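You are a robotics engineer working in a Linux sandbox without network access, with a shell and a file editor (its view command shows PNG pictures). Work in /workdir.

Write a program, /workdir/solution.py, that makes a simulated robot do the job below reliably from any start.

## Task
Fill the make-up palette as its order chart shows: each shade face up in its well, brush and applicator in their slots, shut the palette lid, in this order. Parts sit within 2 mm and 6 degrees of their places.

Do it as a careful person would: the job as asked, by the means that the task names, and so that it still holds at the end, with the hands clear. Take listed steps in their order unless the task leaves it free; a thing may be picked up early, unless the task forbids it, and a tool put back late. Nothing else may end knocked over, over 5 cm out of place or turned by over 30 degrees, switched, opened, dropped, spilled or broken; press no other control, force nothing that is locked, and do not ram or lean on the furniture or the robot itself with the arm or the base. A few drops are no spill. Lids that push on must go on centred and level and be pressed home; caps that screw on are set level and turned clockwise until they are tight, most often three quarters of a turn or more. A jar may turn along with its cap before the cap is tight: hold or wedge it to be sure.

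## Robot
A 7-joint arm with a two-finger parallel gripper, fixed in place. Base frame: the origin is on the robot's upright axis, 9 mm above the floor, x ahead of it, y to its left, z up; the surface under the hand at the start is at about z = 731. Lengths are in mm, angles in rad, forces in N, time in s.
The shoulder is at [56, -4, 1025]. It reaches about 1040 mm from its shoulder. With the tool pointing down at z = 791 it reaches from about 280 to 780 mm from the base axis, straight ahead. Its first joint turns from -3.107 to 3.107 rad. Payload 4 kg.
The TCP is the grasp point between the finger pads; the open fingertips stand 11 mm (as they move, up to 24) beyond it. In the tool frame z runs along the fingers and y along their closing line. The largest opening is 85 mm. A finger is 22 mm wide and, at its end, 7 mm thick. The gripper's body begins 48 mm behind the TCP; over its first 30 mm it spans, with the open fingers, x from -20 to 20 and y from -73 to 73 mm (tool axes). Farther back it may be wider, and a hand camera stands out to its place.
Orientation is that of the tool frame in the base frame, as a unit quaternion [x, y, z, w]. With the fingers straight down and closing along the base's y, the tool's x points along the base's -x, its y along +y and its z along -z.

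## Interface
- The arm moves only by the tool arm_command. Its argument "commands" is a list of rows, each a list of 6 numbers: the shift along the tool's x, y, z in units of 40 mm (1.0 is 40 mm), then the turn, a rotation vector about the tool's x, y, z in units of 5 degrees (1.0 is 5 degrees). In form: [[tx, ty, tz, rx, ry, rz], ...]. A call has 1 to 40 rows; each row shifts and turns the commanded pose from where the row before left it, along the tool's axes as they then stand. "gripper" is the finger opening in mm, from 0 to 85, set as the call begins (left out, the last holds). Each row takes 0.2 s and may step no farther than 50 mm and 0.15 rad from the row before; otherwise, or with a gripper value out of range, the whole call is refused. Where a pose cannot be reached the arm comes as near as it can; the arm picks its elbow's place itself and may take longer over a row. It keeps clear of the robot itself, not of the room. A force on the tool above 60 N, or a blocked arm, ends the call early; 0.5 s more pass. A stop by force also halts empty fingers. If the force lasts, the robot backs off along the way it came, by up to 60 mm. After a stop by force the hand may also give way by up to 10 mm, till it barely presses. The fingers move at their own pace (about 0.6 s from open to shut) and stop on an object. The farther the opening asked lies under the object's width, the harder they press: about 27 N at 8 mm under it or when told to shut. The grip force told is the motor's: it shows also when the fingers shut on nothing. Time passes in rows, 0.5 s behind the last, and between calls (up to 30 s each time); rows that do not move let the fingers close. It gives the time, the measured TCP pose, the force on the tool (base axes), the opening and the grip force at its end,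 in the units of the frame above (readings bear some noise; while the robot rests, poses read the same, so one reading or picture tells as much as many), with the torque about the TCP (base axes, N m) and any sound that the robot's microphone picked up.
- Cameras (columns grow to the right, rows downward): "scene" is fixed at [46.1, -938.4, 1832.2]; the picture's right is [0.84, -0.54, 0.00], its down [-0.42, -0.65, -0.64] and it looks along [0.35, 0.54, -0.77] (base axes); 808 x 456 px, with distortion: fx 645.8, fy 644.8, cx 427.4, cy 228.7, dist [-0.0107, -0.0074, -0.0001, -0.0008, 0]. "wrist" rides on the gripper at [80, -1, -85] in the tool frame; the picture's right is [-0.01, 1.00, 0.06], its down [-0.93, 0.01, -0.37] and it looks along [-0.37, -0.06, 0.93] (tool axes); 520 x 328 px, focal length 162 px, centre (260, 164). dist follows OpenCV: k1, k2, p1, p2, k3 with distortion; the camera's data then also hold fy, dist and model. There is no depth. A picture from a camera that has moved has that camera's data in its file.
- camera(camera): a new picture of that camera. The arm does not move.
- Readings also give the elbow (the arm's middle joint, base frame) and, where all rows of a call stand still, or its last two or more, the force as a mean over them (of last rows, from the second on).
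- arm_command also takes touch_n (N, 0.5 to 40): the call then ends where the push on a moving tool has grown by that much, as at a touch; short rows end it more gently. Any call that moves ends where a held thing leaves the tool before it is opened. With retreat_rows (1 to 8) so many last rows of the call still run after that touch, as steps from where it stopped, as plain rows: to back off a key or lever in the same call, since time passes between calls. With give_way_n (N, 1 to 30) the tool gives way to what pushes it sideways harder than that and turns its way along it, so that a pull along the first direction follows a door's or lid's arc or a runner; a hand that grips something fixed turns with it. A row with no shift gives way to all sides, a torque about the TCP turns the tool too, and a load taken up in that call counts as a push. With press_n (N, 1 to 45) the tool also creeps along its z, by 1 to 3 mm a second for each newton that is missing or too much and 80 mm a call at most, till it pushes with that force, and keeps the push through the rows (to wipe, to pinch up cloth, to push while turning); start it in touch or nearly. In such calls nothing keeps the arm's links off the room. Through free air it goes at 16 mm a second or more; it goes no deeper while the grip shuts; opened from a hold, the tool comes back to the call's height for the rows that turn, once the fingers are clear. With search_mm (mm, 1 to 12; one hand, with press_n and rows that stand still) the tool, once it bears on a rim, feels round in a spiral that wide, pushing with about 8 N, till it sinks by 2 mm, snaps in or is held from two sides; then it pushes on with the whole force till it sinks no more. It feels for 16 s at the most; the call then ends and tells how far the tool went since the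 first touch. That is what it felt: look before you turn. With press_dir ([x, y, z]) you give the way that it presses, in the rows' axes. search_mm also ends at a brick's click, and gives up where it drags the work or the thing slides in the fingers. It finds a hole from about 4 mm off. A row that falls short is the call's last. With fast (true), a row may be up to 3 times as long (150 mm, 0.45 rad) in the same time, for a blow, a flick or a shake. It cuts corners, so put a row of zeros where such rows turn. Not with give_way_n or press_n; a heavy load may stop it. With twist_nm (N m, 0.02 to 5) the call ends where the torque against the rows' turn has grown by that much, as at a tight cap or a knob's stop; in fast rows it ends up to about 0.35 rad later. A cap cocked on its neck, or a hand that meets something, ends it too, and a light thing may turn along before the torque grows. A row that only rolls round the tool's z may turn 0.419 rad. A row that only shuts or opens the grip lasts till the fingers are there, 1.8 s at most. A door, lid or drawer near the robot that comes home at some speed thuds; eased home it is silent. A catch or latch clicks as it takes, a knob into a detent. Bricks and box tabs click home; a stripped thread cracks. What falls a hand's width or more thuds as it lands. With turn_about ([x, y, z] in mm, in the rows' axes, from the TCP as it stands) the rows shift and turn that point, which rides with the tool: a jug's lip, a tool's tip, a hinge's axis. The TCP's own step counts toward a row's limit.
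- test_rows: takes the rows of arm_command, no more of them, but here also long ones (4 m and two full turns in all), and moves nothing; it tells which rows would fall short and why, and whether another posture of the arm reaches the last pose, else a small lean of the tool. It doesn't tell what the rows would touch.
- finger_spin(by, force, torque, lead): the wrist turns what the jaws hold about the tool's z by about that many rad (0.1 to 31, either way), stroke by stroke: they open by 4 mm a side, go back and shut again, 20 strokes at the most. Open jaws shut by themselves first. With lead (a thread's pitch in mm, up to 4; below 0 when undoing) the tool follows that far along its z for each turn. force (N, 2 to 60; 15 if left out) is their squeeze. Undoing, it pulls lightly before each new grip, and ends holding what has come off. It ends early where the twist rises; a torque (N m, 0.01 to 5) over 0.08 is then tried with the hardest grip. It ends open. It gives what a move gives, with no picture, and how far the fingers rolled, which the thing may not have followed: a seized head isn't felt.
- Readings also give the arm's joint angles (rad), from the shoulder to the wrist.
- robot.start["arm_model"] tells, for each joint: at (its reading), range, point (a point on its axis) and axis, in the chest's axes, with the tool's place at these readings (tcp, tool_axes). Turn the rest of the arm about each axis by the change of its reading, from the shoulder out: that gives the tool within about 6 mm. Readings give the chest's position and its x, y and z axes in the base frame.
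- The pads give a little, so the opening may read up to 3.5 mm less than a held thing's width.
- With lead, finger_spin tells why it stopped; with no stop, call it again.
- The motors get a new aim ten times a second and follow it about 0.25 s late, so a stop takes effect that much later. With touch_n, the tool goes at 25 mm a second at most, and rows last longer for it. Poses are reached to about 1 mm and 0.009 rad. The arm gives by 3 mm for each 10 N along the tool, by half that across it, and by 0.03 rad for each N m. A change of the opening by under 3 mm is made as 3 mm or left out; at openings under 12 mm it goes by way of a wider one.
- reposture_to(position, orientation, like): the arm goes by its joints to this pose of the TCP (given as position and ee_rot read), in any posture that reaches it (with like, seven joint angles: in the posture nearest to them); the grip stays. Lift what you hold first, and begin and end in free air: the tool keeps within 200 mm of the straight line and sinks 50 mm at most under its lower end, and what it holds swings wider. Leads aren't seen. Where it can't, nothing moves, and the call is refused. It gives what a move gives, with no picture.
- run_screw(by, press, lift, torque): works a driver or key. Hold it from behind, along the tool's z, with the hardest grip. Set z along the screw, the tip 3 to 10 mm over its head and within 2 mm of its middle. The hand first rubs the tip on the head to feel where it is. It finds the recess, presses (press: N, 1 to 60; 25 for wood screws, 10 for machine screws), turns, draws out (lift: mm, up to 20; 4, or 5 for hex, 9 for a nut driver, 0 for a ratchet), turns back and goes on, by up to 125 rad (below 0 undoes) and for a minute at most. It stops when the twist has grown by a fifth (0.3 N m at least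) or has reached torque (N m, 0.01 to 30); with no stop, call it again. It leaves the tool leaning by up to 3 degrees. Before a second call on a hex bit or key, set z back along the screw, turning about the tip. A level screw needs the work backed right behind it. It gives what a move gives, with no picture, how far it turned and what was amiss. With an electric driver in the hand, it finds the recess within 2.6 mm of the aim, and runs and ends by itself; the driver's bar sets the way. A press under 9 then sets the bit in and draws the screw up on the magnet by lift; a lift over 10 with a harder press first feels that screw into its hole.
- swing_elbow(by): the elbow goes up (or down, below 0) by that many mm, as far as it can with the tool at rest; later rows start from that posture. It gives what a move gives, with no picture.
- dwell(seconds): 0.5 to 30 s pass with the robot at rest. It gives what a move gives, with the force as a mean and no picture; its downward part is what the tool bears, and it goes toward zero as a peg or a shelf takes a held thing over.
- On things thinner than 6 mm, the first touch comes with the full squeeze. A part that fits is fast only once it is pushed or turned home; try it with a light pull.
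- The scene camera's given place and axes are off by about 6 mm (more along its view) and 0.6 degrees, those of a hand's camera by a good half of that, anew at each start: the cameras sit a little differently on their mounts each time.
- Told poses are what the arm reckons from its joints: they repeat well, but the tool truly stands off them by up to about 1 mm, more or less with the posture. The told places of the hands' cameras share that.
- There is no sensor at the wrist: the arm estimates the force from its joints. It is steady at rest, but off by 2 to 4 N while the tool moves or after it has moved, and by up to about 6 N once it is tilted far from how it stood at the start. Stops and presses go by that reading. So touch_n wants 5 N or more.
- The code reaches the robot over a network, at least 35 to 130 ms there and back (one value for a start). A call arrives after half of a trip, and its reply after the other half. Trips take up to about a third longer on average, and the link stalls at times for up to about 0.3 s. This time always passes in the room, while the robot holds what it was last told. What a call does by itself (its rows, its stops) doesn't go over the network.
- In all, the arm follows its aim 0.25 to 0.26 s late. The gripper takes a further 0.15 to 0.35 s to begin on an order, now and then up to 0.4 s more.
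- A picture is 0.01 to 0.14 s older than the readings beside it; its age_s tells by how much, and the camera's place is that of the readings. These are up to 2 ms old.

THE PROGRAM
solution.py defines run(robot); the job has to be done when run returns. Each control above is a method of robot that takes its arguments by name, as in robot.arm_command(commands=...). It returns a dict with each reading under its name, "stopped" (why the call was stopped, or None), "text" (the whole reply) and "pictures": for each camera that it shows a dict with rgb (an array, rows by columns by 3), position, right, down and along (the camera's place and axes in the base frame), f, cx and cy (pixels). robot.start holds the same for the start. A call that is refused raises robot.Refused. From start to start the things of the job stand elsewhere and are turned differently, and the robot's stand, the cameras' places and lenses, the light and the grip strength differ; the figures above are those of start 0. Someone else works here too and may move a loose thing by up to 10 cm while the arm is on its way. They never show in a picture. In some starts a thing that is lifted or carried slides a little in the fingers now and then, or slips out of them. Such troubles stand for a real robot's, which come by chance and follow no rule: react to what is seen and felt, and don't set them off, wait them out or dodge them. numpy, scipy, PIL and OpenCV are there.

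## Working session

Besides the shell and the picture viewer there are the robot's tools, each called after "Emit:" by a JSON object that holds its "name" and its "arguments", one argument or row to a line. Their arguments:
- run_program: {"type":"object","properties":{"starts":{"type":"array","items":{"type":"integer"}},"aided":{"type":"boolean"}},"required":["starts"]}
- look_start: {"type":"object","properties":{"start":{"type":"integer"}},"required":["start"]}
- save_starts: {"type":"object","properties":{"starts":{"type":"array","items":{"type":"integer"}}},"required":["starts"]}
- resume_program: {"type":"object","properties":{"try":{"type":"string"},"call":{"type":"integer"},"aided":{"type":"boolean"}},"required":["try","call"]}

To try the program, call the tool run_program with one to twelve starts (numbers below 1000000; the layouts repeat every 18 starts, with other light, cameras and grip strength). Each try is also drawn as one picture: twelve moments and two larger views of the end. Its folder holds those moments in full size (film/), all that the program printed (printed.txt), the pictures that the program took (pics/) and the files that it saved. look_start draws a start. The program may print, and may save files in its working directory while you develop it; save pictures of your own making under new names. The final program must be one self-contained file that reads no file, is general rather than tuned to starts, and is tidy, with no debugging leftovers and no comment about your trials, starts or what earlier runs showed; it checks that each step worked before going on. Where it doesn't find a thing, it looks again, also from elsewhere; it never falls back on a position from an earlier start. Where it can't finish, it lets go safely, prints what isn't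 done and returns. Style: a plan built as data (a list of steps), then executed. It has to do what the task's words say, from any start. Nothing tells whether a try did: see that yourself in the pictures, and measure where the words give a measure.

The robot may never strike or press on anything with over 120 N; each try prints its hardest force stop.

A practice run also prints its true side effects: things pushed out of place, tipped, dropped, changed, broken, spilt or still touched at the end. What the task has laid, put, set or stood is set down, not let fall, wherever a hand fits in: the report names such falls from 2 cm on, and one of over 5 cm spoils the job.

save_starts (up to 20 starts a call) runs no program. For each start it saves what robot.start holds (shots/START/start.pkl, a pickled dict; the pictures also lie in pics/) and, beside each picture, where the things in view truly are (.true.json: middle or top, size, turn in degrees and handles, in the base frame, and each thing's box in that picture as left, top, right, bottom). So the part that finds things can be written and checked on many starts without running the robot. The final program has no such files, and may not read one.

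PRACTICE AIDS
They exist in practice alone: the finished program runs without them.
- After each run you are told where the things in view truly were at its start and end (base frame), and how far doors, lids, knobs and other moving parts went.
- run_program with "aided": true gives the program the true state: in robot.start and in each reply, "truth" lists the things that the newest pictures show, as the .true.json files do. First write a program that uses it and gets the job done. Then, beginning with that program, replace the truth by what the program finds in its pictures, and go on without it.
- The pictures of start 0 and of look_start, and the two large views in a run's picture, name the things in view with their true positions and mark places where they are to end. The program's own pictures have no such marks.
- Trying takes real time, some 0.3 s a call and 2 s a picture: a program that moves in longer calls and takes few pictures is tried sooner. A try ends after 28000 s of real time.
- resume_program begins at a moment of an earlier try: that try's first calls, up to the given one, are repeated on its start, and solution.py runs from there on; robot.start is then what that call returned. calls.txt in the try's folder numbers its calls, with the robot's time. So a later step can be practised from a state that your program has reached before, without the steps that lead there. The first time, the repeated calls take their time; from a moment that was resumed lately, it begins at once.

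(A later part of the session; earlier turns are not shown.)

```bash
cd /workdir && cat dev/p6_plan.py && sed -n 1,420p dev/p7_job.py
```

```text
# ------------------------------------------------------------------------------ motion planning

HOVER = 32.0        # parts are carried this high: clear of flat things, and no long fall
LID_JAWS = 38.0     # the opening in which the lid's edge rides loosely
LID_AJAR = 62 * DEG     # led to here, the lid stays up and leaves room behind the palette
LID_DOWN = 24 * DEG     # from here on, the lid can be pressed shut from above


@dataclass
class Grasp:
    pose: np.ndarray        # where the open fingertips meet what the part lies on
    width: float
    opening: float
    twist: float            # the hand's yaw against that of a square hold
    square: bool            # held so, the part can go straight into its well


def has_room(arm, room, low, opening, need):
    """Whether the hand can work at a low pose and has free air above it."""
    column = np.array([shifted(low, rise * UP) for rise in (0, 16, HOVER, 55, 80, 110)])
    return arm.reaches(column[:3]).all() and room.clearance(column, opening).min() >= need


def find_route(arm, room, goal, opening, laden):
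    """Poses that lead to the goal in reach and clear of everything, or None. Where the straight
    line is blocked, trees of random steps grow from both ends; a load stays low if it can."""
    ends = np.array([arm.aim, goal])
    tight = room.clearance(ends, opening, laden)

    def distances(poses, other):
        return np.linalg.norm((poses - other) * [1, 1, 1, 80, 160, 160], axis=-1)

    def advance(start, target):
        """The last clear pose on the line to the target, and whether it is the target."""
        poses = line_through([start, target], 10.0, 0.09)
        need = (tight + 0.1 * distances(poses[:, None], ends)).min(1).clip(max=14) - 1.5
        good = arm.reaches(poses) & (room.clearance(poses, opening, laden) >= need)
        good[0] = True
        return poses[good.argmin() - 1], good.all()

    def straighten(path):
        if len(path) == 1:
            return []
        last = next((k for k in range(len(path) - 1, 1, -1) if advance(path[0], path[k])[1]), 1)
        return [path[last]] + straighten(path[last:])

    if advance(*ends)[1]:
        return [goal]
    low = np.r_[ends[:, :2].min(0) - 200, ends[:, 2].min(), ends[:, 3].min() - 0.7, 0, 0]
    high = np.r_[ends[:, :2].max(0) + 200, ends[:, 2].max(), ends[:, 3].max() + 0.7, 0.4, 0]
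    random, trees = np.random.default_rng(0), ([[ends[0]]], [[ends[1]]])
    for count in range(900):
        target = random.uniform(low, shifted(high, (0 if laden and count < 500 else 150) * UP))
        for tree, stride in ((trees[count % 2], 70), (trees[1 - count % 2], 2000)):
            gaps = distances(np.array([path[-1] for path in tree]), target)
            path = tree[gaps.argmin()]
            share = stride / max(gaps.min(), stride)
            target, arrived = advance(path[-1], path[-1] + share * (target - path[-1]))
            if np.array_equal(target, path[-1]):
                break
            tree.append(path + [target])
        else:
            if arrived:
                return straighten(line_through(trees[0][-1] + trees[1][-1][-2::-1], 40.0, 0.4))
    return None


def holds(kind):
    """How the jaws can sit on a part: their yaw against it, and their shift along themselves."""
    if kind == "round":
        return itertools.product(np.arange(24) * 15 * DEG, (0, 7, -7))
    shifts = {"oblong": ((0, 8, -8, 18, -18), (0, 12, -12)),
              "tool": ((-3, 5, -11, 13, -19), (0, 8, -8))}[kind]
    return [(quarter * np.pi / 2, shift if quarter < 2 else -shift)
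            for quarter in range(4) for shift in shifts[quarter % 2]]


def grasps(arm, room, part, clutter, missed, detour):
    """Ways to take a part, the best first. `clutter` are points of flat things around it,
    `missed` the grasps that have not worked, and `detour` is the cost of having to grip anew."""
    palette, bearing = room.palette, arm.bearing(part.centre)
    length, width, _ = palette.size(part.kind)
    on_case = palette.case_gap(part.centre) < 0
    floor = at_height(part.centre, palette.centre[2] if on_case else palette.table)
    gaps = part.gap(clutter, palette.scale)
    clutter = clutter[(gaps > 5) & (gaps < 40)]
    lies_free = (palette.jig_gap(part.centre) > width / 2 - 3
                 and (part.kind != "tool" or np.sum((gaps > 4) & (gaps < 7)) < 4))
    options = []
    for (turn, shift), tilt, spare in itertools.product(
            holds(part.kind), np.array([0, 8, 16, 24, 32, -12, -24]) * DEG, (15, 8)):
        middle = bearing + 0.6 * arm.easy_way
        yaw = middle + wrap(part.yaw + turn - middle)
        twist = {"round": 0, "oblong": turn % np.pi, "tool": turn}[part.kind]
        across = length if abs(np.sin(twist)) > 0.5 else width
        offset = (shift + 9 * tilt) * heading(yaw) + 11 * abs(np.sin(tilt)) * UP
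        tips, opening = pose(floor + offset, yaw, tilt), across + spare
        square = lies_free and tilt == 0 and twist == 0 and abs(shift) < length / 5
        grasp = Grasp(behind_tips(tips, opening), across, opening, wrap(twist), square)
        near = np.abs(turned(clutter - tips[:3], -yaw)[:, :2])
        crowd = np.sum(box_gap(near, (0, 0), (11, opening / 2 + 7)) < 3)
        tried = sum(np.linalg.norm(other.pose[:3] - grasp.pose[:3]) < 12
                    and abs(wrap(other.pose[3] - yaw, np.pi)) < 0.4 for other in missed)
        cost = (abs(yaw - (bearing + palette.yaw) / 2) + 5 * abs(tilt) + detour * (not square)
                + abs(shift) / 10 + (spare < 15) + 3 * np.log1p(crowd) + 3 * tried)
        options.append((cost, grasp))
    queue = [(cost + extra, need, grasp) for cost, grasp in options
             for need, extra in ((12, 0), (5, 4))]
    for _, need, grasp in sorted(queue, key=lambda entry: entry[0]):
        if has_room(arm, room, grasp.pose, grasp.opening, need):
            yield grasp


def drags(arm, room, part, clutter):
    """Ways to slide a part under a fingertip: the pose on its top, and the pull."""
    scale, bearing = room.palette.scale, arm.bearing(part.centre)
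    clutter = clutter[part.gap(clutter, scale) > 5]
    spot = part.centre - (0 if part.kind == "tool" else 6) * heading(bearing)
    leans = sorted(itertools.product((0, 30, -30, 75, -75), (0, 18, 28, 36), (0, 20, -20)),
                   key=lambda lean: np.abs(lean) @ (0.3, 1, 1))
    for swerve in np.array([0, 30, -30, 60, -60, 90, -90, 135, -135, 180]) * DEG:
        pulls = np.outer(np.linspace(0, -70, 5), heading(bearing + swerve))
        if np.all(part.gap(clutter - pulls[:, None], scale) > 2):
            for yaw, tilt, roll in np.array(leans) * DEG:
                corner = 11 * (tilt > 0) * turned([np.cos(tilt), 0, np.sin(tilt)], bearing + yaw)
                start = behind_tips(pose(spot + corner, bearing + yaw, tilt, roll), 0)
                if all(has_room(arm, room, shifted(start, pull), 0, 6) for pull in pulls):
                    yield start, pulls[-1]


def quarter_turn(point, yaw, corner, opening):
    """Poses that lean the hand as far as the table allows, from one side to the other, about a
    point between the fingertips: at their middle, or at the corner 1 or -1."""
    leans = [pose(point, yaw, tilt) for tilt in np.linspace(33, -55, 9) * DEG]
    return [shifted(p, tool_axes(p) @ [-7 * corner, 0, 1.5 - fingertip(opening)]) for p in leans]


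def lid_pose(arm, palette, angle, hook=0.0):
    """The pose in which the open jaws straddle the lid's edge, beside the clasp.
    Behind a lid that leans back, the far finger reaches deeper by `hook`."""
    way = arm.easy_way
    lean = np.interp(angle, [30 * DEG, 95 * DEG], [30 * DEG, 12 * DEG])
    slant = np.clip((np.pi / 2 - angle - lean) / (45 * DEG), -1, 1)
    out = LID_LENGTH + hook * min(slant, 0)
    edge = pose(palette.on_lid(angle, out, 45 * way, LID_THICKNESS / 2),
                palette.yaw + way * np.pi / 2, 0, -way * lean)
    return shifted(edge, tool_axes(edge) @ [0, -9 * way * slant, 14 - fingertip(LID_JAWS)])


# ----------------------------------------------------------------------------------------- job

# Bearing (degrees), distance and tilt (degrees) of the poses from which the table is surveyed.
SURVEY = ((0, 420, 0), (45, 420, 0), (42, 660, 15), (14, 660, 15), (-14, 660, 15),
          (-42, 660, 15), (-45, 420, 0))
SECOND_SURVEY = ((-60, 540, 5), (-28, 540, 5), (0, 560, 5), (28, 540, 5), (60, 540, 5))
# Distance back, height and tilt (degrees) of the poses from which a part is looked at.
CLOSE_LOOKS = ((-35, 130, 0), (0, 150, 5), (0, 180, 12), (40, 180, 20), (80, 200, 28),
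               (130, 190, 34))
SQUEEZE = 5.0               # the opening asked for lies so far under a part's width
FINGER_ROOM = (22.0, 9.5)   # what a finger needs beside a well to let go
# Shifts, along and across the jaws, by which a part that is held up feels for its well.
NUDGES = ((-1.3, 0, 0), (0, 1.2, 0), (1.3, 0, 0), (0, -1.2, 0), (-2.8, 0, 0), (2.8, 0, 0))


class Job:
    def __init__(self, robot):
        self.arm = Arm(robot)
        self.views, self.close_views = [], []
        self.palette = self.chart = self.order = self.room = None
        self.parts, self.filled = [], set()
        self.fixtures, self.spots, self.used_spots = None, None, []
        self.held, self.grasp, self.missed = None, None, []
        self.leans = {}             # by well: the lean that lays a tool on its edge flat
        self.trim = np.zeros(3)     # where the wells are felt, against where they are seen
        self.lead = 0.0             # from the TCP along the jaws to the middle of the held part
        self.hang = 0.0             # from the TCP down to the underside of the held part

    @property
    def empty(self):
        return [i for i in range(len(WELLS)) if i not in self.filled]

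    # ---- getting to know the table

    def free_wrist(self):
        self.arm.free_wrist()

    def survey(self, stations):
        for bearing, span, tilt in stations:
            point = at_height(span * heading(bearing * DEG), TABLE_GUESS + 280)
            self.travel(pose(point, bearing * DEG, tilt * DEG), 85)
            yield self.arm.look()

    def look_from(self, ahead, left, height, yaw=0, tilt=0):
        """A picture from a pose that is given against the palette, with its angles in degrees."""
        point = self.palette.centre + turned([ahead, left, height], self.palette.yaw)
        self.travel(pose(point, self.palette.yaw + yaw * DEG, tilt * DEG), 85)
        return self.arm.look()

    def find_palette(self):
        """Find the empty palette, and calibrate the camera on its wells."""
        for stations in (SURVEY, SECOND_SURVEY):
            self.views += self.survey(stations)
            self.arm.lens.tint = table_tint(self.views)
            self.palette, score = spot_palette(self.views)
            if score < 0.6:
                continue
            close = [self.look_from(10, 0, 200)]
            self.palette, _, _ = fit_palette(close, self.palette, self.empty, (8, 6, 4, 2), 3)
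            close += [self.look_from(*station) for station in
                      ((-35, 0, 130, -65), (-35, 0, 130, 65), (-25, 0, 130, 0, 25), (-10, 0, 75))]
            self.views, self.close_views = self.views + close, close
            self.palette, agree, count = fit_palette(close, self.palette, self.empty,
                                                     (8, 6, 4, 2.5, 1.5, 1.5), 11)
            note("palette", self.palette, score, agree, count, self.arm.lens, true("palette case"))
            if agree > 0.75 and count > 1500:
                return
            self.arm.lens.mount[:] = 0
            self.arm.go(shifted(self.arm.aim, 150 * UP))
        raise Trouble("the palette is not to be seen")

    def read_chart(self):
        for left, tilt in ((-90, 30), (90, 30), (0, 40), (-170, 35), (170, 35)):
            self.views.append(self.look_from(40, left, 240, 0, tilt))
            self.chart = find_chart(self.views, self.palette)
            self.order = self.chart and read_order(self.views, self.chart)
            if self.order is not None and left >= 0:
                return
        raise Trouble("the order chart cannot be read")

    def take_stock(self):
        """Find the parts, the lid's angle, what stands in the way and where there is free table."""
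        palette = self.palette
        lid = find_lid(self.views, palette, 60 * DEG, 130 * DEG) or 108 * DEG
        grid = Grid((230, -720), (930, 740), 2.0)
        parts = find_parts(self.views, grid, palette, self.chart, self.order)
        self.room = Room(self.views, palette, self.chart, lid,
                         [part for part in parts if part.doubt < 10])
        self.parts = [part for part in parts if self.in_the_clear(part)]
        sure = [part for part in self.parts
                if part.doubt < 11 or part is self.best(part.well, self.parts)]
        points, lab = top_view(self.views, grid, palette)
        fixed = np.all([part.gap(points, palette.scale) > 10 for part in sure]
                       + [palette.jig_gap(points) > -10, ~is_bare(lab)], axis=0)
        self.fixtures = cKDTree(grid.xy[fixed])
        known = [part.centre for part in sure] + list(palette.point(box_outline(100, 140)[0]))
        spots = Grid((300, -600), (750, 600), 20.0).points(palette.table).reshape(-1, 3)
        self.spots = spots[Delaunay(np.array(known)[:, :2]).find_simplex(spots[:, :2]) >= 0]
        note("lid", lid / DEG, true("palette lid"), self.chart, *[f"\n{p}" for p in self.parts])

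    def feel_palette(self):
        """Touch the case's rim, and calibrate again, so that sight and touch agree on heights."""
        self.open_lid()
        arm, seen = self.arm, self.palette
        self.travel(pose(seen.point([-20, -87, 0]) + (fingertip(0) + 14) * UP, seen.yaw), 0)
        touched = arm.feel_down(22)
        felt = replace(seen, centre=at_height(seen.centre, arm.at[2] - fingertip(0)))
        self.rise()
        if not touched or abs(felt.table - seen.table) > 6:
            raise Trouble("the palette is not felt where it was seen")
        self.palette, _, _ = fit_palette(self.close_views, felt, self.empty, (4, 2.5, 1.5), 10)
        self.room.palette = self.palette
        note("rim", seen, self.palette, arm.lens)

    # ---- moving about

    def travel(self, goal, opening=None):
        if not self.try_travel(goal, opening):
            raise Trouble("there is no clear way for the hand")

    def try_travel(self, goal, opening=None):
        """Go to a pose round all that is in the way; with an `opening`, the hand is empty."""
        arm, laden = self.arm, opening is None
        route = [goal] if self.room is None else find_route(
            arm, self.room, goal, arm.width if laden else opening, laden)
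        if route is None:
            return False
        if not laden and abs(opening - arm.width) > 1:
            arm.grip(opening)
        note("route", np.array(route)[:, :3].round().tolist())
        arm.go(*route, step=25.0 if laden else 40.0, turn=0.1 if laden else 0.14)
< truncated lines 283-299 >
...n may be it."""
        grid = Grid(centre - reach - 30, centre + reach + 30, 1.5 if reach < 200 else 2.0)
        seen = find_parts([view], grid, self.palette, self.chart, self.order)
        if WELLS[well][0] != "tool" and not self.best(well, seen):
            seen += find_backs(view, grid, self.palette, well)

        def shown(part):
            outline = part.point(part_outline(part.kind, 3.0)[0], self.palette.scale)
            return np.abs(part.centre - centre)[:2].max() < reach and view.sees(outline).all()

        seen = [part for part in seen if shown(part) and self.in_the_clear(part)]
        self.parts = seen + [part for part in self.parts if not shown(part)]
        return seen

    def look_at(self, point, swing):
        """A view of a place on the table, from as close as there is room for, or None."""
        for (back, height, tilt), turn in itertools.product(CLOSE_LOOKS, (swing, 0)):
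            yaw = self.arm.bearing(point) + turn
            goal = pose(at_height(point - back * heading(yaw), self.palette.table + height),
                        yaw, tilt * DEG)
            if (self.arm.reaches(goal) and self.room.clearance(goal, 85) > 15
                    and self.try_travel(goal, min(self.arm.width, 50))):
                self.arm.grip(85)
                return self.arm.look()
        return None

    def leads(self, well):
        """Places where a part may be: where it last was, then wherever it shows from higher up."""
        stations, known = SURVEY + SECOND_SURVEY, self.best(well, self.parts)
        if known:
            yield known.centre
            span = np.clip(np.linalg.norm(known.centre[:2]) - 40, 400, 620)
            stations = ((self.arm.bearing(known.centre) / DEG, span, 5),) + stations
        for view in self.survey(stations):
            middle = view.on_level(view.centre, self.palette.centre[2])
            seen = self.take_note(view, middle, 300, well)
            yield from (part.centre for part in seen if part.well == well)

    def inspect(self, well, place, swing):
        """Follow up a lead. Gives the well's part, or None, and a close view of it."""
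        for _ in range(3):
            view = self.look_at(place, swing)
            part = view and self.best(well, self.take_note(view, place, 130, well))
            note("locate", well, part)
            if not part:
                break
            if np.linalg.norm(part.centre - place) < 45:
                fit_flat(view, part, self.palette.scale)
                note("fitted", part, part.face_down, true(NAMES[well]))
                return part, view
            place = part.centre
        return None, None

    def locate(self, well):
        """The part for a well, and a new close view of it. A faint likeness is believed only
        where nothing better turns up."""
        faint = []
        for place, swing in zip(self.leads(well), itertools.cycle((0, 45 * DEG, -45 * DEG))):
            part, view = self.inspect(well, place, swing)
            if part and part.doubt < 17:
                return part, view
            if part:
                faint.append((part, swing))
        for lead, swing in sorted(faint, key=lambda entry: entry[0].doubt):
            part, view = self.inspect(well, lead.centre, swing)
            if part:
                return part, view
        raise Trouble("the part is not to be seen")

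    # ---- handling a part

    def obstacles_near(self, part, view):
        """Points of the flat things that the fingers should not come down on."""
        palette = self.palette
        others = [other for other in self.parts
                  if other is not part and other.well not in self.filled]
        others += [Part(WELLS[i][0], palette.seat(i), palette.yaw) for i in self.filled]
        points = [other.point(part_outline(other.kind, grow)[0], palette.scale)
                  for other in others for grow in (0, -3)]
        cells, lab = top_view([view], Grid(part.centre - 99, part.centre + 99, 1.5), palette)
        # Away from what the survey showed, a dim patch is the hand's own shadow.
        shadow = np.where(self.fixtures.query(cells[..., :2])[0] < 12, 15, 26)
        points.append(cells[~is_bare(lab, shadow) & (palette.case_gap(cells) > 0)])
        if palette.case_gap(part.centre) > 0:
            points.append(palette.point(box_outline(*CASE_HALF, spacing=1.0)[0]))
        return np.vstack(points)

    def hover_over(self, options):
        """Bring the open hand over the first grasp that it can get to. Gives that, or None."""
        for grasp in itertools.islice(options, 12):
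            if self.try_travel(shifted(grasp.pose, HOVER * UP), grasp.opening):
                note("grasp", grasp)
                return grasp
        return None

    def drag_out(self, part, clutter):
        """Slide a part that no grasp can get at to a better place, under a light fingertip."""
        arm = self.arm
        for start, pull in itertools.islice(drags(arm, self.room, part, clutter), 12):
            if self.try_travel(shifted(start, HOVER * UP), 0):
                arm.feel_down(HOVER + 6, step=2.5)
                note("drag", start[:3], start[3:] / DEG, arm.at[2] - start[2], pull)
                if arm.at[2] > start[2] - 3:
                    pressed = shifted(arm.aim, -2 * UP)
                    arm.move(pressed, shifted(pressed, pull), step=4.0, touch_n=25)
                    part.centre = part.centre + pull
                self.rise()
                return
        raise Trouble("the hand has no room at the part")

    def hemmed_in(self, well):
        """Whether a seated neighbour leaves no room for a finger beside this well."""
        kind, a, b = WELLS[well]
        along, across = np.divide(FINGER_ROOM, self.palette.scale)
        return any(abs(a - a2) < (along + PART_SIZE[kind2][0]) / 2
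                   and abs(b - b2) < across + (PART_SIZE[kind][1] + PART_SIZE[kind2][1]) / 2
                   for kind2, a2, b2 in (WELLS[i] for i in self.filled - {well}))

    def lean_back(self, part):
        """A tool on its edge has rolled off the nearest thing, so it is leaned towards that."""
        beside = self.fixtures.data[self.fixtures.query(part.centre[:2], 50)[1]].mean(0)
        return np.copysign(45 * DEG, turned(part.centre - at_height(beside, 0), -part.yaw)[1])

    def pick(self, part, grasp):
        """Feel for the surface beside the part, then grip at a known height over it and lift."""
        arm = self.arm
        _, width, height = self.palette.size(part.kind)
        self.missed.append(grasp)
        if not arm.feel_down(HOVER + 8, step=2.5):
            raise Trouble("there is no table under the fingers")
        floor, raised = arm.at[2] - fingertip(grasp.opening), arm.at[2] - grasp.pose[2] > 2.5
        note("floor", arm.at[2] - grasp.pose[2])
        if raised and len(self.missed) == 1:
            raise Trouble("a finger came down on something beside the part")
        square = grasp.square and not (raised or part.face_down) and self.lid_is_open()
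        overlap = 3.0 if self.hemmed_in(part.well) else 0.57 * height

        def close(across, tips):
            arm.go(shifted(arm.aim, (floor + tips + fingertip(across) - arm.aim[2]) * UP))
            arm.grip(max(across - SQUEEZE, 0))
            return -3.5 < arm.width - across < 2.5

        self.grasp = replace(grasp, square=square)
        caught = close(grasp.width, height - overlap if square else 0.5)
        if part.kind == "tool" and 2 < arm.width < (width + height) / 2:
            self.grasp = replace(grasp, width=height, square=False)
            arm.grip(grasp.opening)
            sunk = WELL_DEPTH if self.palette.case_gap(part.centre) < 0 else 0
            caught = close(height, width - 3.5 - sunk)
        note("pick", arm.width, self.grasp.width, floor - self.palette.table, true(NAMES[part.well]))
        if not caught:
            arm.grip(grasp.opening)
            raise Trouble("the fingers did not close on the part")
        self.held, self.hang, self.missed = part, arm.at[2] - floor, []
        self.lead = (part.centre - arm.at[:3]) @ heading(arm.at[3])
        self.rise()

    def let_go(self, margin):
        """Open the fingers, and note that the part is now between them."""
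        arm = self.arm
        arm.grip(max(arm.width, self.grasp.width) + margin)
        tips = arm.at[:3] + fingertip(arm.width) * tool_axes(arm.at)[:, 2]
        self.held.centre = at_height(tips, self.palette.part_top(self.held.kind, tips))
        self.held = None

    def leave(self, lead, margin):
        """Let go of a part that has been set down, and draw back. If the strip of the picture that
        showed its far end stays the same, it clings to a finger, and is set down and wiped off."""
        arm, grasp, low = self.arm, self.grasp, self.arm.aim
        note("leave", NAMES[self.held.well], grasp); name = NAMES[self.held.well]
        length, width, height = self.palette.size(self.held.kind)
        end = lead + (length + width - grasp.width) / 2
        strip = [(end - back, 0, height - self.hang) for back in range(4, 20)]
        strip = turned(strip, grasp.pose[3]) @ tool_axes(grasp.pose)

        def colours(points):
            return arm.look().colours(arm.at[:3] + points @ tool_axes(arm.at).T)

        before = colours(strip)
        self.let_go(margin)
        for _ in range(4):
            arm.go(shifted(low, -15 * tool_axes(low)[:, 2]), step=4.0)
            aside = [0, (arm.width - grasp.width) / 2, 0]
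            change = np.linalg.norm(colours([strip - aside, strip + aside]) - before, axis=-1)
            note("cling", name, np.percentile(change, 75, axis=1).min(), margin, arm.width, true(name), change.round().astype(int).tolist())
            if np.percentile(change, 75, axis=1).min() > 8:
                break
            arm.move(low, step=1.5, touch_n=6)
            arm.grip(arm.width + 4)
        self.rise()

    def free_spots(self):
        """Places on the table for the held part, the roomiest and nearest first."""
        ends = self.arm.aim[:3], self.palette.centre
        gaps = np.min([self.fixtures.query(self.spots[:, :2])[0], self.palette.jig_gap(self.spots)]
                      + [part.gap(self.spots, self.palette.scale)
                         for part in self.parts if part is not self.held], axis=0)
        way = sum(np.linalg.norm(self.spots - end, axis=1) for end in ends)
        worn = sum(np.linalg.norm(self.spots - spot, axis=1) < 45 for spot in self.used_spots)
        return self.spots[np.argsort(way / 40 + 12 * worn - gaps.clip(max=65))]

    def set_aside(self):
        """Set the held part down on free table, from where it can be taken squarely.
        A tool that stood on its edge is leaned over, so that it ends up flat."""
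        arm, room, palette, grasp = self.arm, self.room, self.palette, self.grasp
        tilt, on_edge = grasp.pose[4], grasp.width < palette.size("tool")[1] - 1
        lean = self.leans[self.held.well] * np.cos(grasp.twist) if on_edge and tilt == 0 else 0.0
        for spot, sense in itertools.product(self.free_spots()[:80], (arm.easy_way, -arm.easy_way)):
            twist = wrap(grasp.twist - sense) + sense
            yaw = arm.bearing(spot) + twist / 2 + arm.easy_way * abs(twist) / 8
            down, again = (behind_tips(pose(spot + 4 * UP, *angles), grasp.width)
                           for angles in ((yaw, tilt, lean), (yaw - twist,)))
            if (all(has_room(arm, room, p, grasp.opening, 15) for p in (down, again))
                    and (palette.local(spot)[0] < 0 or abs(palette.local(spot)[1]) > 190)
                    and self.try_travel(shifted(down, HOVER * UP))):
                arm.feel_down(HOVER + 12, step=2.5)
                note("aside", lean, arm.easy_way, arm.joints, true(NAMES[self.held.well]))
                self.used_spots.append(spot)
                self.leave(self.lead, 3.3 if lean else 9)
                return
        raise Trouble("there is no free table to set the part down on")

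    def can_lean(self, low):
        """Whether the hand can take up a low pose with only bare table under its low parts."""
        points = hand_points(int(self.grasp.opening), False) @ tool_axes(low).T + low[:3]
        points = points[points[:, 2] < self.palette.table + Room.LOW]
        return (self.fixtures.query(points[:, :2])[0].min() > 5
                and has_room(self.arm, self.room, low, self.grasp.opening, 15))

    def turn_over(self):
        """Turn the held pan over on free table. The hand leans from side to side twice: the pan
        comes to stand on its edge between the fingers, and then to lie on its other face."""
        arm, grasp = self.arm, self.grasp
        length, width, height = self.palette.size(self.held.kind)
        half = (length + width - grasp.width) / 2
        for spot, turn in itertools.product(self.free_spots()[:200], (90, 70, 110, -90)):
            yaw = arm.bearing(spot) + arm.easy_way * turn * DEG
            down = pose(spot - self.lead * heading(yaw) + self.hang * UP, yaw, grasp.pose[4])
            if (all(map(self.can_lean, quarter_turn(spot + height * UP, yaw, 0, grasp.width)))
                    and self.try_travel(shifted(down, HOVER * UP))):
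                break
        else:
            raise Trouble("there is no room to turn the pan over")
        self.used_spots.append(spot)
        arm.feel_down(HOVER + 8, step=2.5)
        note("flip", spot, turn, self.palette.table, grasp, self.lead)
        for corner, level in ((1, height / 2), (-1, half)):
            arm.grip(grasp.width + 7)
            note("open", arm.look() and true(NAMES[self.held.well]))
            arc = quarter_turn(spot + level * UP, yaw, corner, grasp.width)
            arm.go(*(shifted(p, 5 * UP) for p in (arm.aim, *arc[3::-1])), step=6.0)
            arm.feel_down(4.5)
            arm.grip(grasp.width - SQUEEZE)
            note("shut", arm.look() and true(NAMES[self.held.well]))
            if arm.width < grasp.width - 3.5:
                raise Trouble("the pan did not stay between the fingers")
            arm.go(*(shifted(p, (half + 8 - level) * UP) for p in arc), step=6.0, turn=0.1)
            arm.feel_down(half + 10, step=1.5)
            note("down", arm.look() and true(NAMES[self.held.well]))
        self.grasp, self.hang = replace(grasp, pose=arm.at), arm.at[2] - spot[2]
        self.leave((spot - arm.at[:3]) @ heading(yaw), 9)

    def refit_palette(self, views):
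        """The case has play in its jig, so its place is measured again for every part."""
        palette, agree, count = fit_palette(views, self.palette, self.empty, (4, 2.5, 1.5), 3)
        note("refit", palette, agree, count, true("palette case"))
        if agree > 0.5 and count > 30:
            self.palette = self.room.palette = palette

    def insert(self, well):
        """Line the held part up with its well by sight, lower it in and let go."""
```

```bash
cd /workdir && sed -n 128,160p dev/p7_job.py; echo ......; sed -n 420,705p dev/p7_job.py
```

```text
        if route is None:
            return False
        if not laden and abs(opening - arm.width) > 1:
            arm.grip(opening)
        note("route", np.array(route)[:, :3].round().tolist())
        arm.go(*route, step=25.0 if laden else 40.0, turn=0.1 if laden else 0.14)
        return True

    def rise(self, height=HOVER):
        self.arm.go(shifted(self.arm.aim, height * UP), step=12.0)

    # ---- finding a part

    def best(self, well, parts):
        return min((part for part in parts if part.well == well),
                   key=lambda part: part.doubt, default=None)

    def in_the_clear(self, part):
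        return self.room.things_gap(at_height(part.centre, self.palette.table + 20)) > 0

    def take_note(self, view, centre, reach, well):
        """Bring the list of parts up to date with what a view shows around a place.
        Where the pan for `well` does not show, one that lies face down may be it."""
        grid = Grid(centre - reach - 30, centre + reach + 30, 1.5 if reach < 200 else 2.0)
        seen = find_parts([view], grid, self.palette, self.chart, self.order)
        if WELLS[well][0] != "tool" and not self.best(well, seen):
            seen += find_backs(view, grid, self.palette, well)

        def shown(part):
            outline = part.point(part_outline(part.kind, 3.0)[0], self.palette.scale)
            return np.abs(part.centre - centre)[:2].max() < reach and view.sees(outline).all()

        seen = [part for part in seen if shown(part) and self.in_the_clear(part)]
......
        """Line the held part up with its well by sight, lower it in and let go."""
        arm, part, scale = self.arm, self.held, self.palette.scale
        rim, depth = self.palette.centre[2], WELL_DEPTH * scale
        height = self.palette.size(part.kind)[2]
        tips = 0.4 + (height - depth if self.hemmed_in(well) else 0)
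        low, high = rim + max(self.hang - depth, fingertip(arm.width) + tips), rim + self.hang + 15
        self.travel(pose(at_height(self.palette.seat(well), high), self.palette.yaw))
        for _ in range(2):
            view = arm.look()
            self.refit_palette([view])
            top = arm.at[:3] + self.lead * heading(arm.at[3]) + (height - self.hang) * UP
            lead = self.lead + slide_in_jaws(view, Part(part.kind, top, arm.at[3]), scale)
            note("held", well, lead - self.lead, 0, 0, 0, 1, top, true(NAMES[well]))
            place = self.palette.seat(well) - lead * heading(self.palette.yaw) + self.trim
            yaw = arm.aim[3] + self.palette.yaw - arm.at[3]
            arm.go(pose(at_height(place, high - 7), yaw), step=4.0)
            if self.feel_into_well(low):
                note("in", arm.at[2] - low, turned(self.trim, -self.palette.yaw), true(NAMES[well]))
                self.leave(lead, 3.3)
                return
            self.rise(high - arm.aim[2])
        raise Trouble("the part does not go into its well")

    def feel_into_well(self, low):
        """Sink to `low`. If the part is held up, feel round for the well and trim the aim."""
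        arm, middle = self.arm, self.arm.aim
        deep_enough = low + max(0.8, 0.45 * (self.palette.centre[2] + self.hang - low))
        low -= max(arm.at[2] - middle[2], 0)
        arm.feel_down(middle[2] - low, step=1.5)
        note("down", arm.at[2] - low)
        if arm.at[2] < deep_enough:
            return True
        for nudge in turned(NUDGES, middle[3]):
            for _ in range(3):
                before = arm.at[2]
                deeper = at_height(middle[:3] + nudge, max(low, before - 1.8))
                arm.go(pose(deeper, middle[3]), step=0.8)
                note("nudge", turned(nudge, -middle[3]), arm.at[2] - low)
                if arm.at[2] < deep_enough:
                    self.trim = np.clip(self.trim + 0.4 * nudge, -1.5, 1.5)
                    return True
                if arm.at[2] > before - 1:
                    break
        return False

    def feel_seat(self, well):
        """Whether a light touch finds a part's top as low as it is in its well."""
        top = pose(self.palette.seat(well) + fingertip(0) * UP, self.palette.yaw)
        self.travel(shifted(top, 14 * UP), 0)
        self.arm.feel_down(17, step=1.5)
        proud = self.arm.at[2] - top[2]
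        note("proud", proud)
        self.rise()
        return abs(proud) < 1.4

    def check_seats(self, wells):
        """Look at these wells from two sides, and feel where the look leaves a doubt.
        Those whose part sits flat in them count as filled."""
        self.open_lid()
        left = np.mean([WELLS[i][2] for i in wells]) / 2
        views = [self.look_from(22, left + side, 70) for side in (-40, 40)]
        self.filled |= set(wells)
        self.refit_palette(views)
        palette = self.palette
        for well in wells:
            kind = WELLS[well][0]
            seat = Part(kind, palette.seat(well), palette.yaw)
            rise, lean = (0.05, 0.002) if kind == "tool" else (2, 0.15)
            seen, agree = fit_part(views, seat, palette.scale, (3, 3, rise, 0.1, lean, lean))
            proud = seen.point(part_outline(kind)[0], palette.scale)[:, 2].max() - seat.centre[2]
            colours = mosaic(views, seat.point(colour_spots(kind), palette.scale))[0]
            colours = np.median(colours, axis=1)
            unlike = np.linalg.norm(self.order[well] - shade(colours), axis=-1).max()
            note("seat", well, turned(seen.centre - seat.centre, -palette.yaw), np.array([seen.yaw - seat.yaw, seen.pitch, seen.bank]) / DEG, proud, agree, unlike, true(NAMES[well]))
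            there = (agree > 0.3 and unlike < 12 and (kind == "tool" or not is_metal(colours[0]))
                     and np.linalg.norm((seen.centre - seat.centre)[:2]) < 4)
            plain = (kind != "tool" and unlike < 6.5 and -1.5 < proud < 2.5
                     and np.hypot(seen.pitch, seen.bank) < 4 * DEG)
            if not (there and (plain or self.feel_seat(well))):
                self.filled.discard(well)

    def recover(self):
        """Get back to an empty hand in free air, whatever went wrong."""
        arm = self.arm
        if self.room and arm.aim[2] < self.palette.table + 62:
            arm.move(shifted(arm.aim, (self.palette.table + 62 - arm.aim[2]) * UP), step=12.0)
        arm.renew_aim()
        if self.held and arm.width < self.grasp.width - 3.5:
            self.let_go(9)
        if self.held:
            try:
                self.set_aside()
            except Trouble:
                if self.held:
                    down = shifted(arm.aim, (self.palette.table - arm.aim[2]) * UP)
                    arm.move(down, step=4.0, touch_n=6)
                    self.let_go(9)
                    arm.move(shifted(arm.aim, 45 * UP), step=12.0)

    def take(self, well):
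        """Get a square hold of a well's part. One that is hard to get at is first moved to free
        table, with the lid swung out of the way if need be. False if the part is in its well."""
        for attempt in range(5):
            part, view = self.locate(well)
            self.leans.setdefault(well, self.lean_back(part))
            self.arm.renew_aim()
            if np.linalg.norm((part.centre - self.palette.seat(well))[:2]) < 4:
                self.check_seats([well])
                if well in self.filled:
                    return False
            clutter = self.obstacles_near(part, view)
            grasp = self.hover_over(grasps(self.arm, self.room, part, clutter, self.missed,
                                           detour=2 + 3 * attempt))
            if grasp:
                self.pick(part, grasp)
                if self.grasp.square:
                    self.used_spots = []
                    return True
                if part.face_down:
                    self.turn_over()
                else:
                    self.set_aside()
                self.open_lid()
            elif self.lid_is_open() and self.palette.hinge_gap(part.centre) < 250:
                self.swing_lid(LID_AJAR)
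            else:
                self.drag_out(part, clutter)
        raise Trouble("the part cannot be taken squarely")

    def fill(self, well):
        if self.take(well):
            self.insert(well)
            self.check_seats([well])
        if well not in self.filled:
            raise Trouble("the part does not sit in its well")

    def check_all(self, *kinds):
        """Look over all the wells of these kinds, and put right what has come out."""
        wells = [i for i, well in enumerate(WELLS) if well[0] in kinds]
        self.check_seats(wells)
        for well in wells:
            if well not in self.filled:
                self.fill(well)

    # ---- the lid

    def lid_is_open(self):
        return self.room.lid > 107 * DEG

    def open_lid(self):
        for _ in range(3):
            if self.lid_is_open():
                return
            self.swing_lid(121 * DEG)
        raise Trouble("the lid does not stay open")

    def measure_lid(self):
        """Look down on the lid's clasp from two or three places."""
        room, views = self.room, []
        expected, room.lid = room.lid, max(room.lid, LID_AJAR)
        over = lid_pose(self.arm, self.palette, room.lid)
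        for back in (0, 45, 90):
            self.travel(shifted(over, 70 * UP - back * heading(self.palette.yaw)), LID_JAWS)
            views.append(self.arm.look())
            angle = back and find_lid(views, self.palette, expected - 12 * DEG, expected + 20 * DEG)
            if angle:
                break
        angle = angle or find_lid(views, self.palette, 0.0, 130 * DEG)
        note("lid", angle and angle / DEG, true("palette lid"))
        if angle is None and expected > LID_DOWN:
            raise Trouble("the lid's clasp is not to be seen")
        room.lid = expected if angle is None else max(angle, 0.0)

    def swing_lid(self, angle):
        """Lead the lid's edge round to an angle, loosely between the fingers."""
        arm, room = self.arm, self.room
        self.measure_lid()
        if room.lid < LID_DOWN:
            return
        angles = np.linspace(room.lid, angle, int(abs(angle - room.lid) / (3 * DEG)) + 2)
        arc = np.array([lid_pose(arm, self.palette, a, hook=7) for a in angles])
        astride = lid_pose(arm, self.palette, room.lid)
        self.travel(shifted(astride, -40 * tool_axes(astride)[:, 2]), LID_JAWS)
        if arm.move(astride, step=4.0, touch_n=7):
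            arm.move(*arc, touch_n=25)
            room.lid = angles[np.linalg.norm((arc - arm.at)[:, :3], axis=1).argmin()]
        if room.lid < LID_DOWN:
            arm.go(shifted(arm.aim, turned([-14, 0, 1], self.palette.yaw)), step=1.5)
            self.rise(110)
        else:
            arm.go(shifted(arm.aim, -45 * tool_axes(arm.aim)[:, 2]), step=8.0)
        self.measure_lid()

    def lower_lid(self):
        """Ease the lid down until it rests on its catch."""
        if self.room.lid > LID_DOWN:
            self.swing_lid(10 * DEG)
        if self.room.lid > LID_DOWN:
            raise Trouble("the lid did not come down")

    def latch_lid(self):
        """Press on the lid behind its clasp, harder each time, until a touch finds it down."""
        self.lower_lid()
        arm, palette = self.arm, self.palette
        shut = pose(palette.point([-52, 0, LID_THICKNESS]) + fingertip(0) * UP, palette.yaw)
        height = 25 + LID_LENGTH * np.tan(self.room.lid)
        self.travel(shifted(shut, height * UP), 0)
        arm.feel_down(height + 5, step=1.5)
        if arm.at[2] < shut[2] - 2.5:
            self.room.lid = LID_AJAR
            self.rise()
            raise Trouble("the lid is not felt on the case")
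        for force in (14, 26, 36, 45):
            arm.press(force)
            arm.feel_down(arm.aim[2] - shut[2] + 5, step=1.5)
            note("latch", force, arm.at[2] - shut[2], true("palette lid"))
            if arm.at[2] < shut[2] + 1.5:
                return
        raise Trouble("the lid's catch does not take")

    def stand_clear(self):
        self.arm.go(shifted(self.arm.aim, 160 * UP))


def describe(well):
    kind, a, b = WELLS[well]
    row = "hinge-side" if a > 0 else "front" if a < 0 else "middle"
    if kind == "round":
        return f"fill the {row} {'left' if b > 30 else 'right' if b < 0 else 'centre'} round well"
    return f"fill the {row} {'tool slot' if kind == 'tool' else 'oblong well'}"


@dataclass
class Step:
    name: str
    method: object
    arguments: tuple = ()
    tries: int = 3
    vital: bool = True      # if not, a later step takes up what this one leaves undone


def make_plan():
    def fills(*kinds):
        return [Step(describe(i), Job.fill, (i,), tries=8, vital=False)
                for i, well in enumerate(WELLS) if well[0] in kinds]

    return [Step("free the wrist", Job.free_wrist),
            Step("find the palette", Job.find_palette),
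            Step("read the order chart", Job.read_chart),
            Step("find the parts", Job.take_stock),
            Step("feel the palette's height", Job.feel_palette),
            *fills("oblong", "round"),
            Step("have all shades in their wells", Job.check_all, ("oblong", "round"), tries=8),
            *fills("tool"),
            Step("have all parts in their places", Job.check_all, tuple(PART_SIZE), tries=8),
            Step("lower the lid", Job.lower_lid),
            Step("press the lid shut", Job.latch_lid),
            Step("move the hand clear", Job.stand_clear)]


def carry_out(job, step, faults):
    """Try a step until it has worked. Gives what went wrong last if it never has."""
    for _ in range(step.tries):
        try:
            step.method(job, *step.arguments)
            return None
        except faults as fault:
            reason = str(fault)
            note("TROUBLE", reason)
            print(f"Setback in step '{step.name}': {reason}")
        with suppress(*faults):
            job.recover()
    return reason


def run(robot):
    job, plan = Job(robot), make_plan()
    for number, step in enumerate(plan):
        note("STEP", step.name)
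        reason = carry_out(job, step, (Trouble, robot.Refused))
        if reason and step.vital:
            undone = [describe(well) for well in job.empty]
            undone += [later.name for later in plan[number:] if later.vital]
            print(f"Could not {step.name}: {reason}.\nNot done: {'; '.join(undone)}.")
            return
    print("The palette is filled and shut.")
```

```bash
cd /workdir && cat dev/devlog.py dev/backs.py dev/data.py dev/p4_room.py
```

```text
import pickle as _pickle, traceback as _tb
np.set_printoptions(precision=2, suppress=True, linewidth=200)
_run = run
class _Robot:
    def __init__(s, r):
        s.r = r; s.start = r.start; s.Refused = r.Refused; s.log = [r.start]; s.last = r.start; s.n = 0; s.f = open('dev.txt', 'w')
        s.truth = {t['name']: t for t in r.start.get('truth', [])}
    def __getattr__(s, name):
        def call(**kw):
            try:
                d = getattr(s.r, name)(**kw)
            except s.r.Refused as e:
                note('REFUSED', name, str(e)[:200]); raise
            s.n += 1
            s.truth.update({t['name']: t for t in d.get('truth', [])})
            if name == 'camera':
                d['at'] = s.last; _snap(len(s.log)); s.log.append(d); note('   #%d picture %d' % (s.n, len(s.log) - 1))
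            elif 'position' in d:
                s.last = d
                extra = {k: v for k, v in d.items() if k not in s.start and not k.startswith(('joints allow', 'mean force', 'stopped in'))}
                note('   #%d' % s.n, name[:4], len(kw.get('commands', [])), {k: round(v, 1) for k, v in kw.items() if np.isscalar(v)}, 't', d['clock'], d['position'], 'w', d['width'], 'F', d['ft_force'], 'q7', round(d['joint angles'][6], 1), (d['stopped'] or '')[8:50], 'SHORT' if 'out of reach' in d['text'] else '', extra or '')
            return d
        return call
def note(*a):
    print(*a, file=_R.f, flush=True)
def true(name):
    return _R.truth.get(name)
def run(robot):
    global _R
    _R = _Robot(robot)
    try:
        _run(_R)
    except Exception:
        print(_tb.format_exc()); note(_tb.format_exc())
    finally:
        _pickle.dump(_R.log, open('log.pkl', 'wb'))
        if _J: _pickle.dump(_STATE, open('state.pkl', 'wb'))
NAMES=['pink blusher','brown bronzer']+[n+' eyeshadow' for n in 'cream pink teal orange purple black gold red brown'.split()]+['eye brush','sponge applicator']
def true(name):
    t = _R.truth.get(name)
    return t and 'TRUE %s' % [t.get(k) for k in (('now',) if 'now' in t else ('centre', 'yaw', 'tilt'))]

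_J = []; _STATE = {}
_init = Job.__init__
def _jinit(self, robot):
    _init(self, robot); _J.append(self)
Job.__init__ = _jinit
def _snap(n):
    if _J:
        j = _J[0]; p = j.palette
        _STATE[n] = dict(mount=j.arm.lens.mount.copy(), tint=j.arm.lens.tint.copy(), palette=p and (p.centre.copy(), p.yaw, p.scale), hang=j.hang, filled=set(j.filled), order=j.order, held=j.held and j.held.well, chart=j.chart and (j.chart.centre, j.chart.yaw, j.chart.slope, j.chart.scale), aim=j.arm.aim.copy())
Part.__repr__ = lambda p: 'P(%s %s y%.1f w%d d%.1f p%.1f b%.1f)' % (p.kind, p.centre.round(1), p.yaw / DEG, p.well, p.doubt, p.pitch / DEG, p.bank / DEG)
Palette.__repr__ = lambda p: 'Pal(%s y%.2f s%.3f)' % (p.centre.round(1), p.yaw / DEG, p.scale)
Grasp.__repr__ = lambda g: 'G(%s %s w%.1f o%.0f tw%.0f %s)' % (g.pose[:3].round(1), (g.pose[3:] / DEG).round(), g.width, g.opening, g.twist / DEG, bool(g.square))
def note(*a):
    print(*[round(float(x), 2) if isinstance(x, (float, np.floating)) else x for x in a], file=_R.f, flush=True)

_plan = make_plan
def make_plan():
    p = _plan()
    return p if ONLY is None else p[:5] + [s for w in ONLY for s in p if s.arguments == (w,)] + (p[-3:] if 'lid' in ONLY else [])

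_hover = Job.hover_over; _dragged = set()
def _jhover(self, options):
    w = len(self.filled)
    if ONLY and 'drag' in ONLY and w not in _dragged:
        return None
    return _hover(self, options)
_drag = Job.drag_out
def _jdrag(self, part, clutter):
    _dragged.add(len(self.filled)); _drag(self, part, clutter)
Job.hover_over = _jhover; Job.drag_out = _jdrag

_locate = Job.locate; _flipped = set(); _turn = Job.turn_over
def _jlocate(self, well):
    part, view = _locate(self, well)
    if ONLY and 'flip' in ONLY and well not in _flipped: part.face_down = True
    return part, view
def _jturn(self):
    part = self.held
    _turn(self); _flipped.add(part.well)
    if ONLY and 'data' in ONLY:
        for swing, off in ((0, (0, 0, 0)), (45 * DEG, (30, 60, 0)), (-45 * DEG, (-20, -90, 0))):
            self.look_at(part.centre + off, swing)
        list(self.survey(((self.arm.bearing(part.centre) / DEG, 400, 5), (0, 420, 0), (-28, 540, 5), (28, 540, 5))))
        note('RESULT', true(NAMES[part.well]))
        raise _Done()
class _Done(Exception): pass
_fill = Job.fill
def _jfill(self, well):
    try: _fill(self, well)
    except _Done: pass
Job.locate = _jlocate; Job.turn_over = _jturn; Job.fill = _jfill
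from data import *
import re
def cases():
    out=[]
    for run in ['040_start5418','040_start5421']+[f'041_start{s}' for s in (5419,5420,5422,5423,5424,5425)]:
        V,S,TT=replay(run); flips=[]; pics=[]; on=False
        for l in open(f'/workdir/runs/{run}/dev.txt'):
            if l.startswith('flip'): spot=np.array([float(x) for x in re.findall(r'-?[\d.]+',l.split(']')[0])])
            if l.startswith('cling'): pics=[]
            m=re.search(r'picture (\d+)',l)
            if m: pics.append(int(m[1]))
            if l.startswith('RESULT'):
                kind='round' if flips else 'oblong'
                t=eval(l[12:]); yaw=0
                if kind=='oblong': spot=np.array(t[0]); yaw=t[1]*DEG
                flips.append((kind,spot,yaw))
                for k,n in enumerate(pics): out.append((run,n,V[n],S[n],list(flips),k<3))
    V,S,TT=replay('038_start5417')
    for n in (65,66,67,71,72): out.append(('038_start5417',n,V[n],S[n],[('round',np.array([604,-254,0.]),0)],n==65))
    return out
if __name__=='__main__':
    ims=[]
    for run,n,v,s,fl,close in cases():
        P=Palette(*s['palette']); c=fl[-1][1]
        g=Grid(c-40,c+40,1.0); pts,lab=top_view([v],g,P)
        ims.append(cv2.resize(torgb(lab),(104,104)))
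    show('a',grid(ims,14))
import glob,sys,time
from util import *
for f in sorted(glob.glob('/workdir/dev/p[0-9]*.py')): exec(compile(open(f).read(),f,'exec'))
np.set_printoptions(precision=2,suppress=True,linewidth=200)
SETS=['010_start0','010_start1','010_start14','011_start3','011_start5','011_start6','011_start15','011_start16','008_start2','008_start4','008_start7','008_start13','008_start17','009_start12','009_start8','009_start9','009_start10','009_start11']
def topose(d):
    e=Rotation.from_matrix(Rotation.from_quat(d['ee_rot']).as_matrix()@FINGERS_DOWN).as_euler('ZYX')*[1,-1,1]
    return np.r_[d['position'],e]
def dataset(run):
    L=load(run); mount=Lens()
    V=[View(d['pictures']['wrist'],topose(d.get('at',d)),d.get('at',d)['width'],mount) for d in L]
    T={t['name']:t for d in L for t in d['truth']}
    mount.tint=table_tint(V[:8])
    return V,T
def calibrated(run):
    V,T=dataset(run); m,c,y,s=pickle.load(open(f'/workdir/dev/cal_{run}.pkl','rb')); V[0].lens.mount[:]=m
    return V,T,Palette(c,y,s)
def torgb(lab): return (cv2.cvtColor(np.float32(lab),cv2.COLOR_Lab2RGB)*255).astype(np.uint8)
NAMES=['pink blusher','brown bronzer']+[n+' eyeshadow' for n in 'cream pink teal orange purple black gold red brown'.split()]+['eye brush','sponge applicator']
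KIND=lambda n:'round' if 'eyeshadow' in n else 'oblong' if n in('pink blusher','brown bronzer') else 'tool' if n in('eye brush','sponge applicator') else None
def getchart(run,V,T,P):
    C=find_chart(V,P)
    if C is None:
        t=T.get('palette order chart') or truth(int(run.split('start')[1])).get('palette order chart')
        if t is None: return Chart(P.centre+turned([300,0,105],P.yaw),P.yaw,60*DEG,1.7)
        k=t['size'][0]/247.3; y=np.radians(t['yaw']+90); C=Chart(np.array(t['centre'])-k*turned([17.8,0,7.8],y),y,60*DEG,k)
    return C
note=lambda *a:None; true=lambda n:None
def replay(run):
    """views with the lens as it ended, and the job's state at each picture"""
    L=load(run); S=pickle.load(open(f'/workdir/runs/{run}/state.pkl','rb')); last=S[max(S)]; lens=Lens(last['mount'],last['tint'])
    V=[View(d['pictures']['wrist'],topose(d.get('at',d)),d.get('at',d)['width'],lens) for d in L]
    TT=[{t['name']:t for t in d.get('truth',[])} for d in L]
    return V,S,TT
def zoom(v,centre,w=90,h=70,K=5,marks=()):
    im=cv2.resize(np.uint8(v.rgb),None,fx=K,fy=K,interpolation=cv2.INTER_CUBIC)
    for pts,col in marks:
        for p in (v.project(pts) if pts.shape[-1]==3 else pts): cv2.circle(im,tuple(np.rint((p+.5)*K-.5).astype(int)),1,col,-1)
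    c=v.project(centre)*K
    return cv2.getRectSubPix(im,(w*K,h*K),(float(round(c[0])),float(round(c[1]))))


# ----------------------------------------------------------------------------------- obstacles

def flat_pixels(views, level):
    """For each view, the pixels that show something low: the other views agree on its colour."""
    grid = Grid((100, -850), (1050, 850), 4.0)
    floor = grid.points(level)
    usual, count = mosaic(views, floor)
    agrees = [view.sees(floor)
              & (np.linalg.norm(shade(view.colours(floor)) - shade(usual), axis=-1) < 6)
              for view in views]
    flat = np.sum(agrees, axis=0) >= np.maximum(3, 0.75 * count)
    pixels = np.dstack(np.indices(views[0].rgb.shape[:2])[::-1])
    return [(flat & agree)[grid.index(view.on_level(pixels, level))]
            for view, agree in zip(views, agrees)]


class Room:
    """The tall things that the hand keeps clear of: the lid, the chart and whatever else stands
    on the table. The last is the space through which no view shows the table or a flat thing."""

    CELL, LOW, HIGH = 6.0, 54.0, 200.0

    def __init__(self, views, palette, chart, lid, parts):
        self.palette, self.chart, self.lid = palette, chart, lid
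        self.grid = Grid((100, -850), (1050, 850), self.CELL)
        floor = self.grid.points(palette.table)

        def carve(cells, height, see_through):
            cells = cells.copy()
            for view, image in zip(views, see_through):
                cells[cells] = sample(image, view.project(floor[cells] + height * UP)) < 0.5
            return cells

        bare = [is_bare(view.lab) for view in views]
        flat = np.logical_or(bare, flat_pixels(views, palette.table + 7))
        bare, flat = ([cv2.erode(np.float32(mask), disc(1)) * view.open_pixels(4.0)
                       for view, mask in zip(views, masks)] for masks in (bare, flat))
        covered = (np.any([view.sees(floor) for view in views], axis=0) & ~chart.hides(floor)
                   & (np.linalg.norm(self.grid.xy, axis=-1) > 320) & (palette.jig_gap(floor) > 10))
        for part in parts:
            covered &= part.gap(floor, palette.scale) > 10
        solid = []
        for height in np.arange(0, self.HIGH + 60, self.CELL):
            covered = carve(covered, height, bare) & (height <= self.HIGH)
            solid.append(carve(covered, height, flat) if height > 15 else covered)
        things, count = ndimage.label(np.dstack(solid))
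        high = np.bincount(things[..., int(self.LOW / self.CELL):].ravel(), minlength=count + 1)
        free = (things == 0) | (high[things] < 8)
        self.distance = (ndimage.distance_transform_edt(free) - 1) * self.CELL

    def things_gap(self, points):
        height = points[..., 2] - self.palette.table
        level = np.clip(height / self.CELL, 0, self.distance.shape[2] - 1)
        return self.distance[(*self.grid.index(points), level.astype(int))]

    def lid_gap(self, points):
        """A lid that leans back may sink on to its stop, so it takes up that whole sector."""
        local = self.palette.local(points) - [HINGE, 0, 0]
        last = LID_STOP if self.lid > 100 * DEG else self.lid + 3 * DEG
        angle = np.clip(np.arctan2(local[..., 0], local[..., 2]) + np.pi / 2, self.lid - DEG, last)
        c, s = np.cos(angle), np.sin(angle)
        in_lid = np.stack([local[..., 2] * s - local[..., 0] * c, local[..., 1],
                           local[..., 0] * s + local[..., 2] * c], -1)
        return self.palette.scale * box_gap(in_lid, (0, -CASE_HALF[1], 0),
                                            (CLASP[0] + 2, CASE_HALF[1], LID_THICKNESS))

    def chart_gap(self, points):
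        local = self.chart.local(points)
        height = points[..., 2] - self.chart.point([CHART_TOP, 0, 0])[2]
        return np.maximum(height, self.chart.scale * np.maximum(
            local[..., 2], np.abs(local[..., 1]) - CHART_HALF_WIDTH)) - 3

    def clearance(self, poses, opening, laden=False):
        """For each pose, the hand's least distance from anything tall."""
        poses = np.atleast_2d(poses)
        points = (hand_points(int(opening), laden) @ tool_axes(poses).transpose(0, 2, 1)
                  + poses[:, None, :3])
        return np.min([gap(points) for gap in (self.things_gap, self.lid_gap, self.chart_gap)],
                      axis=(0, 2))
```

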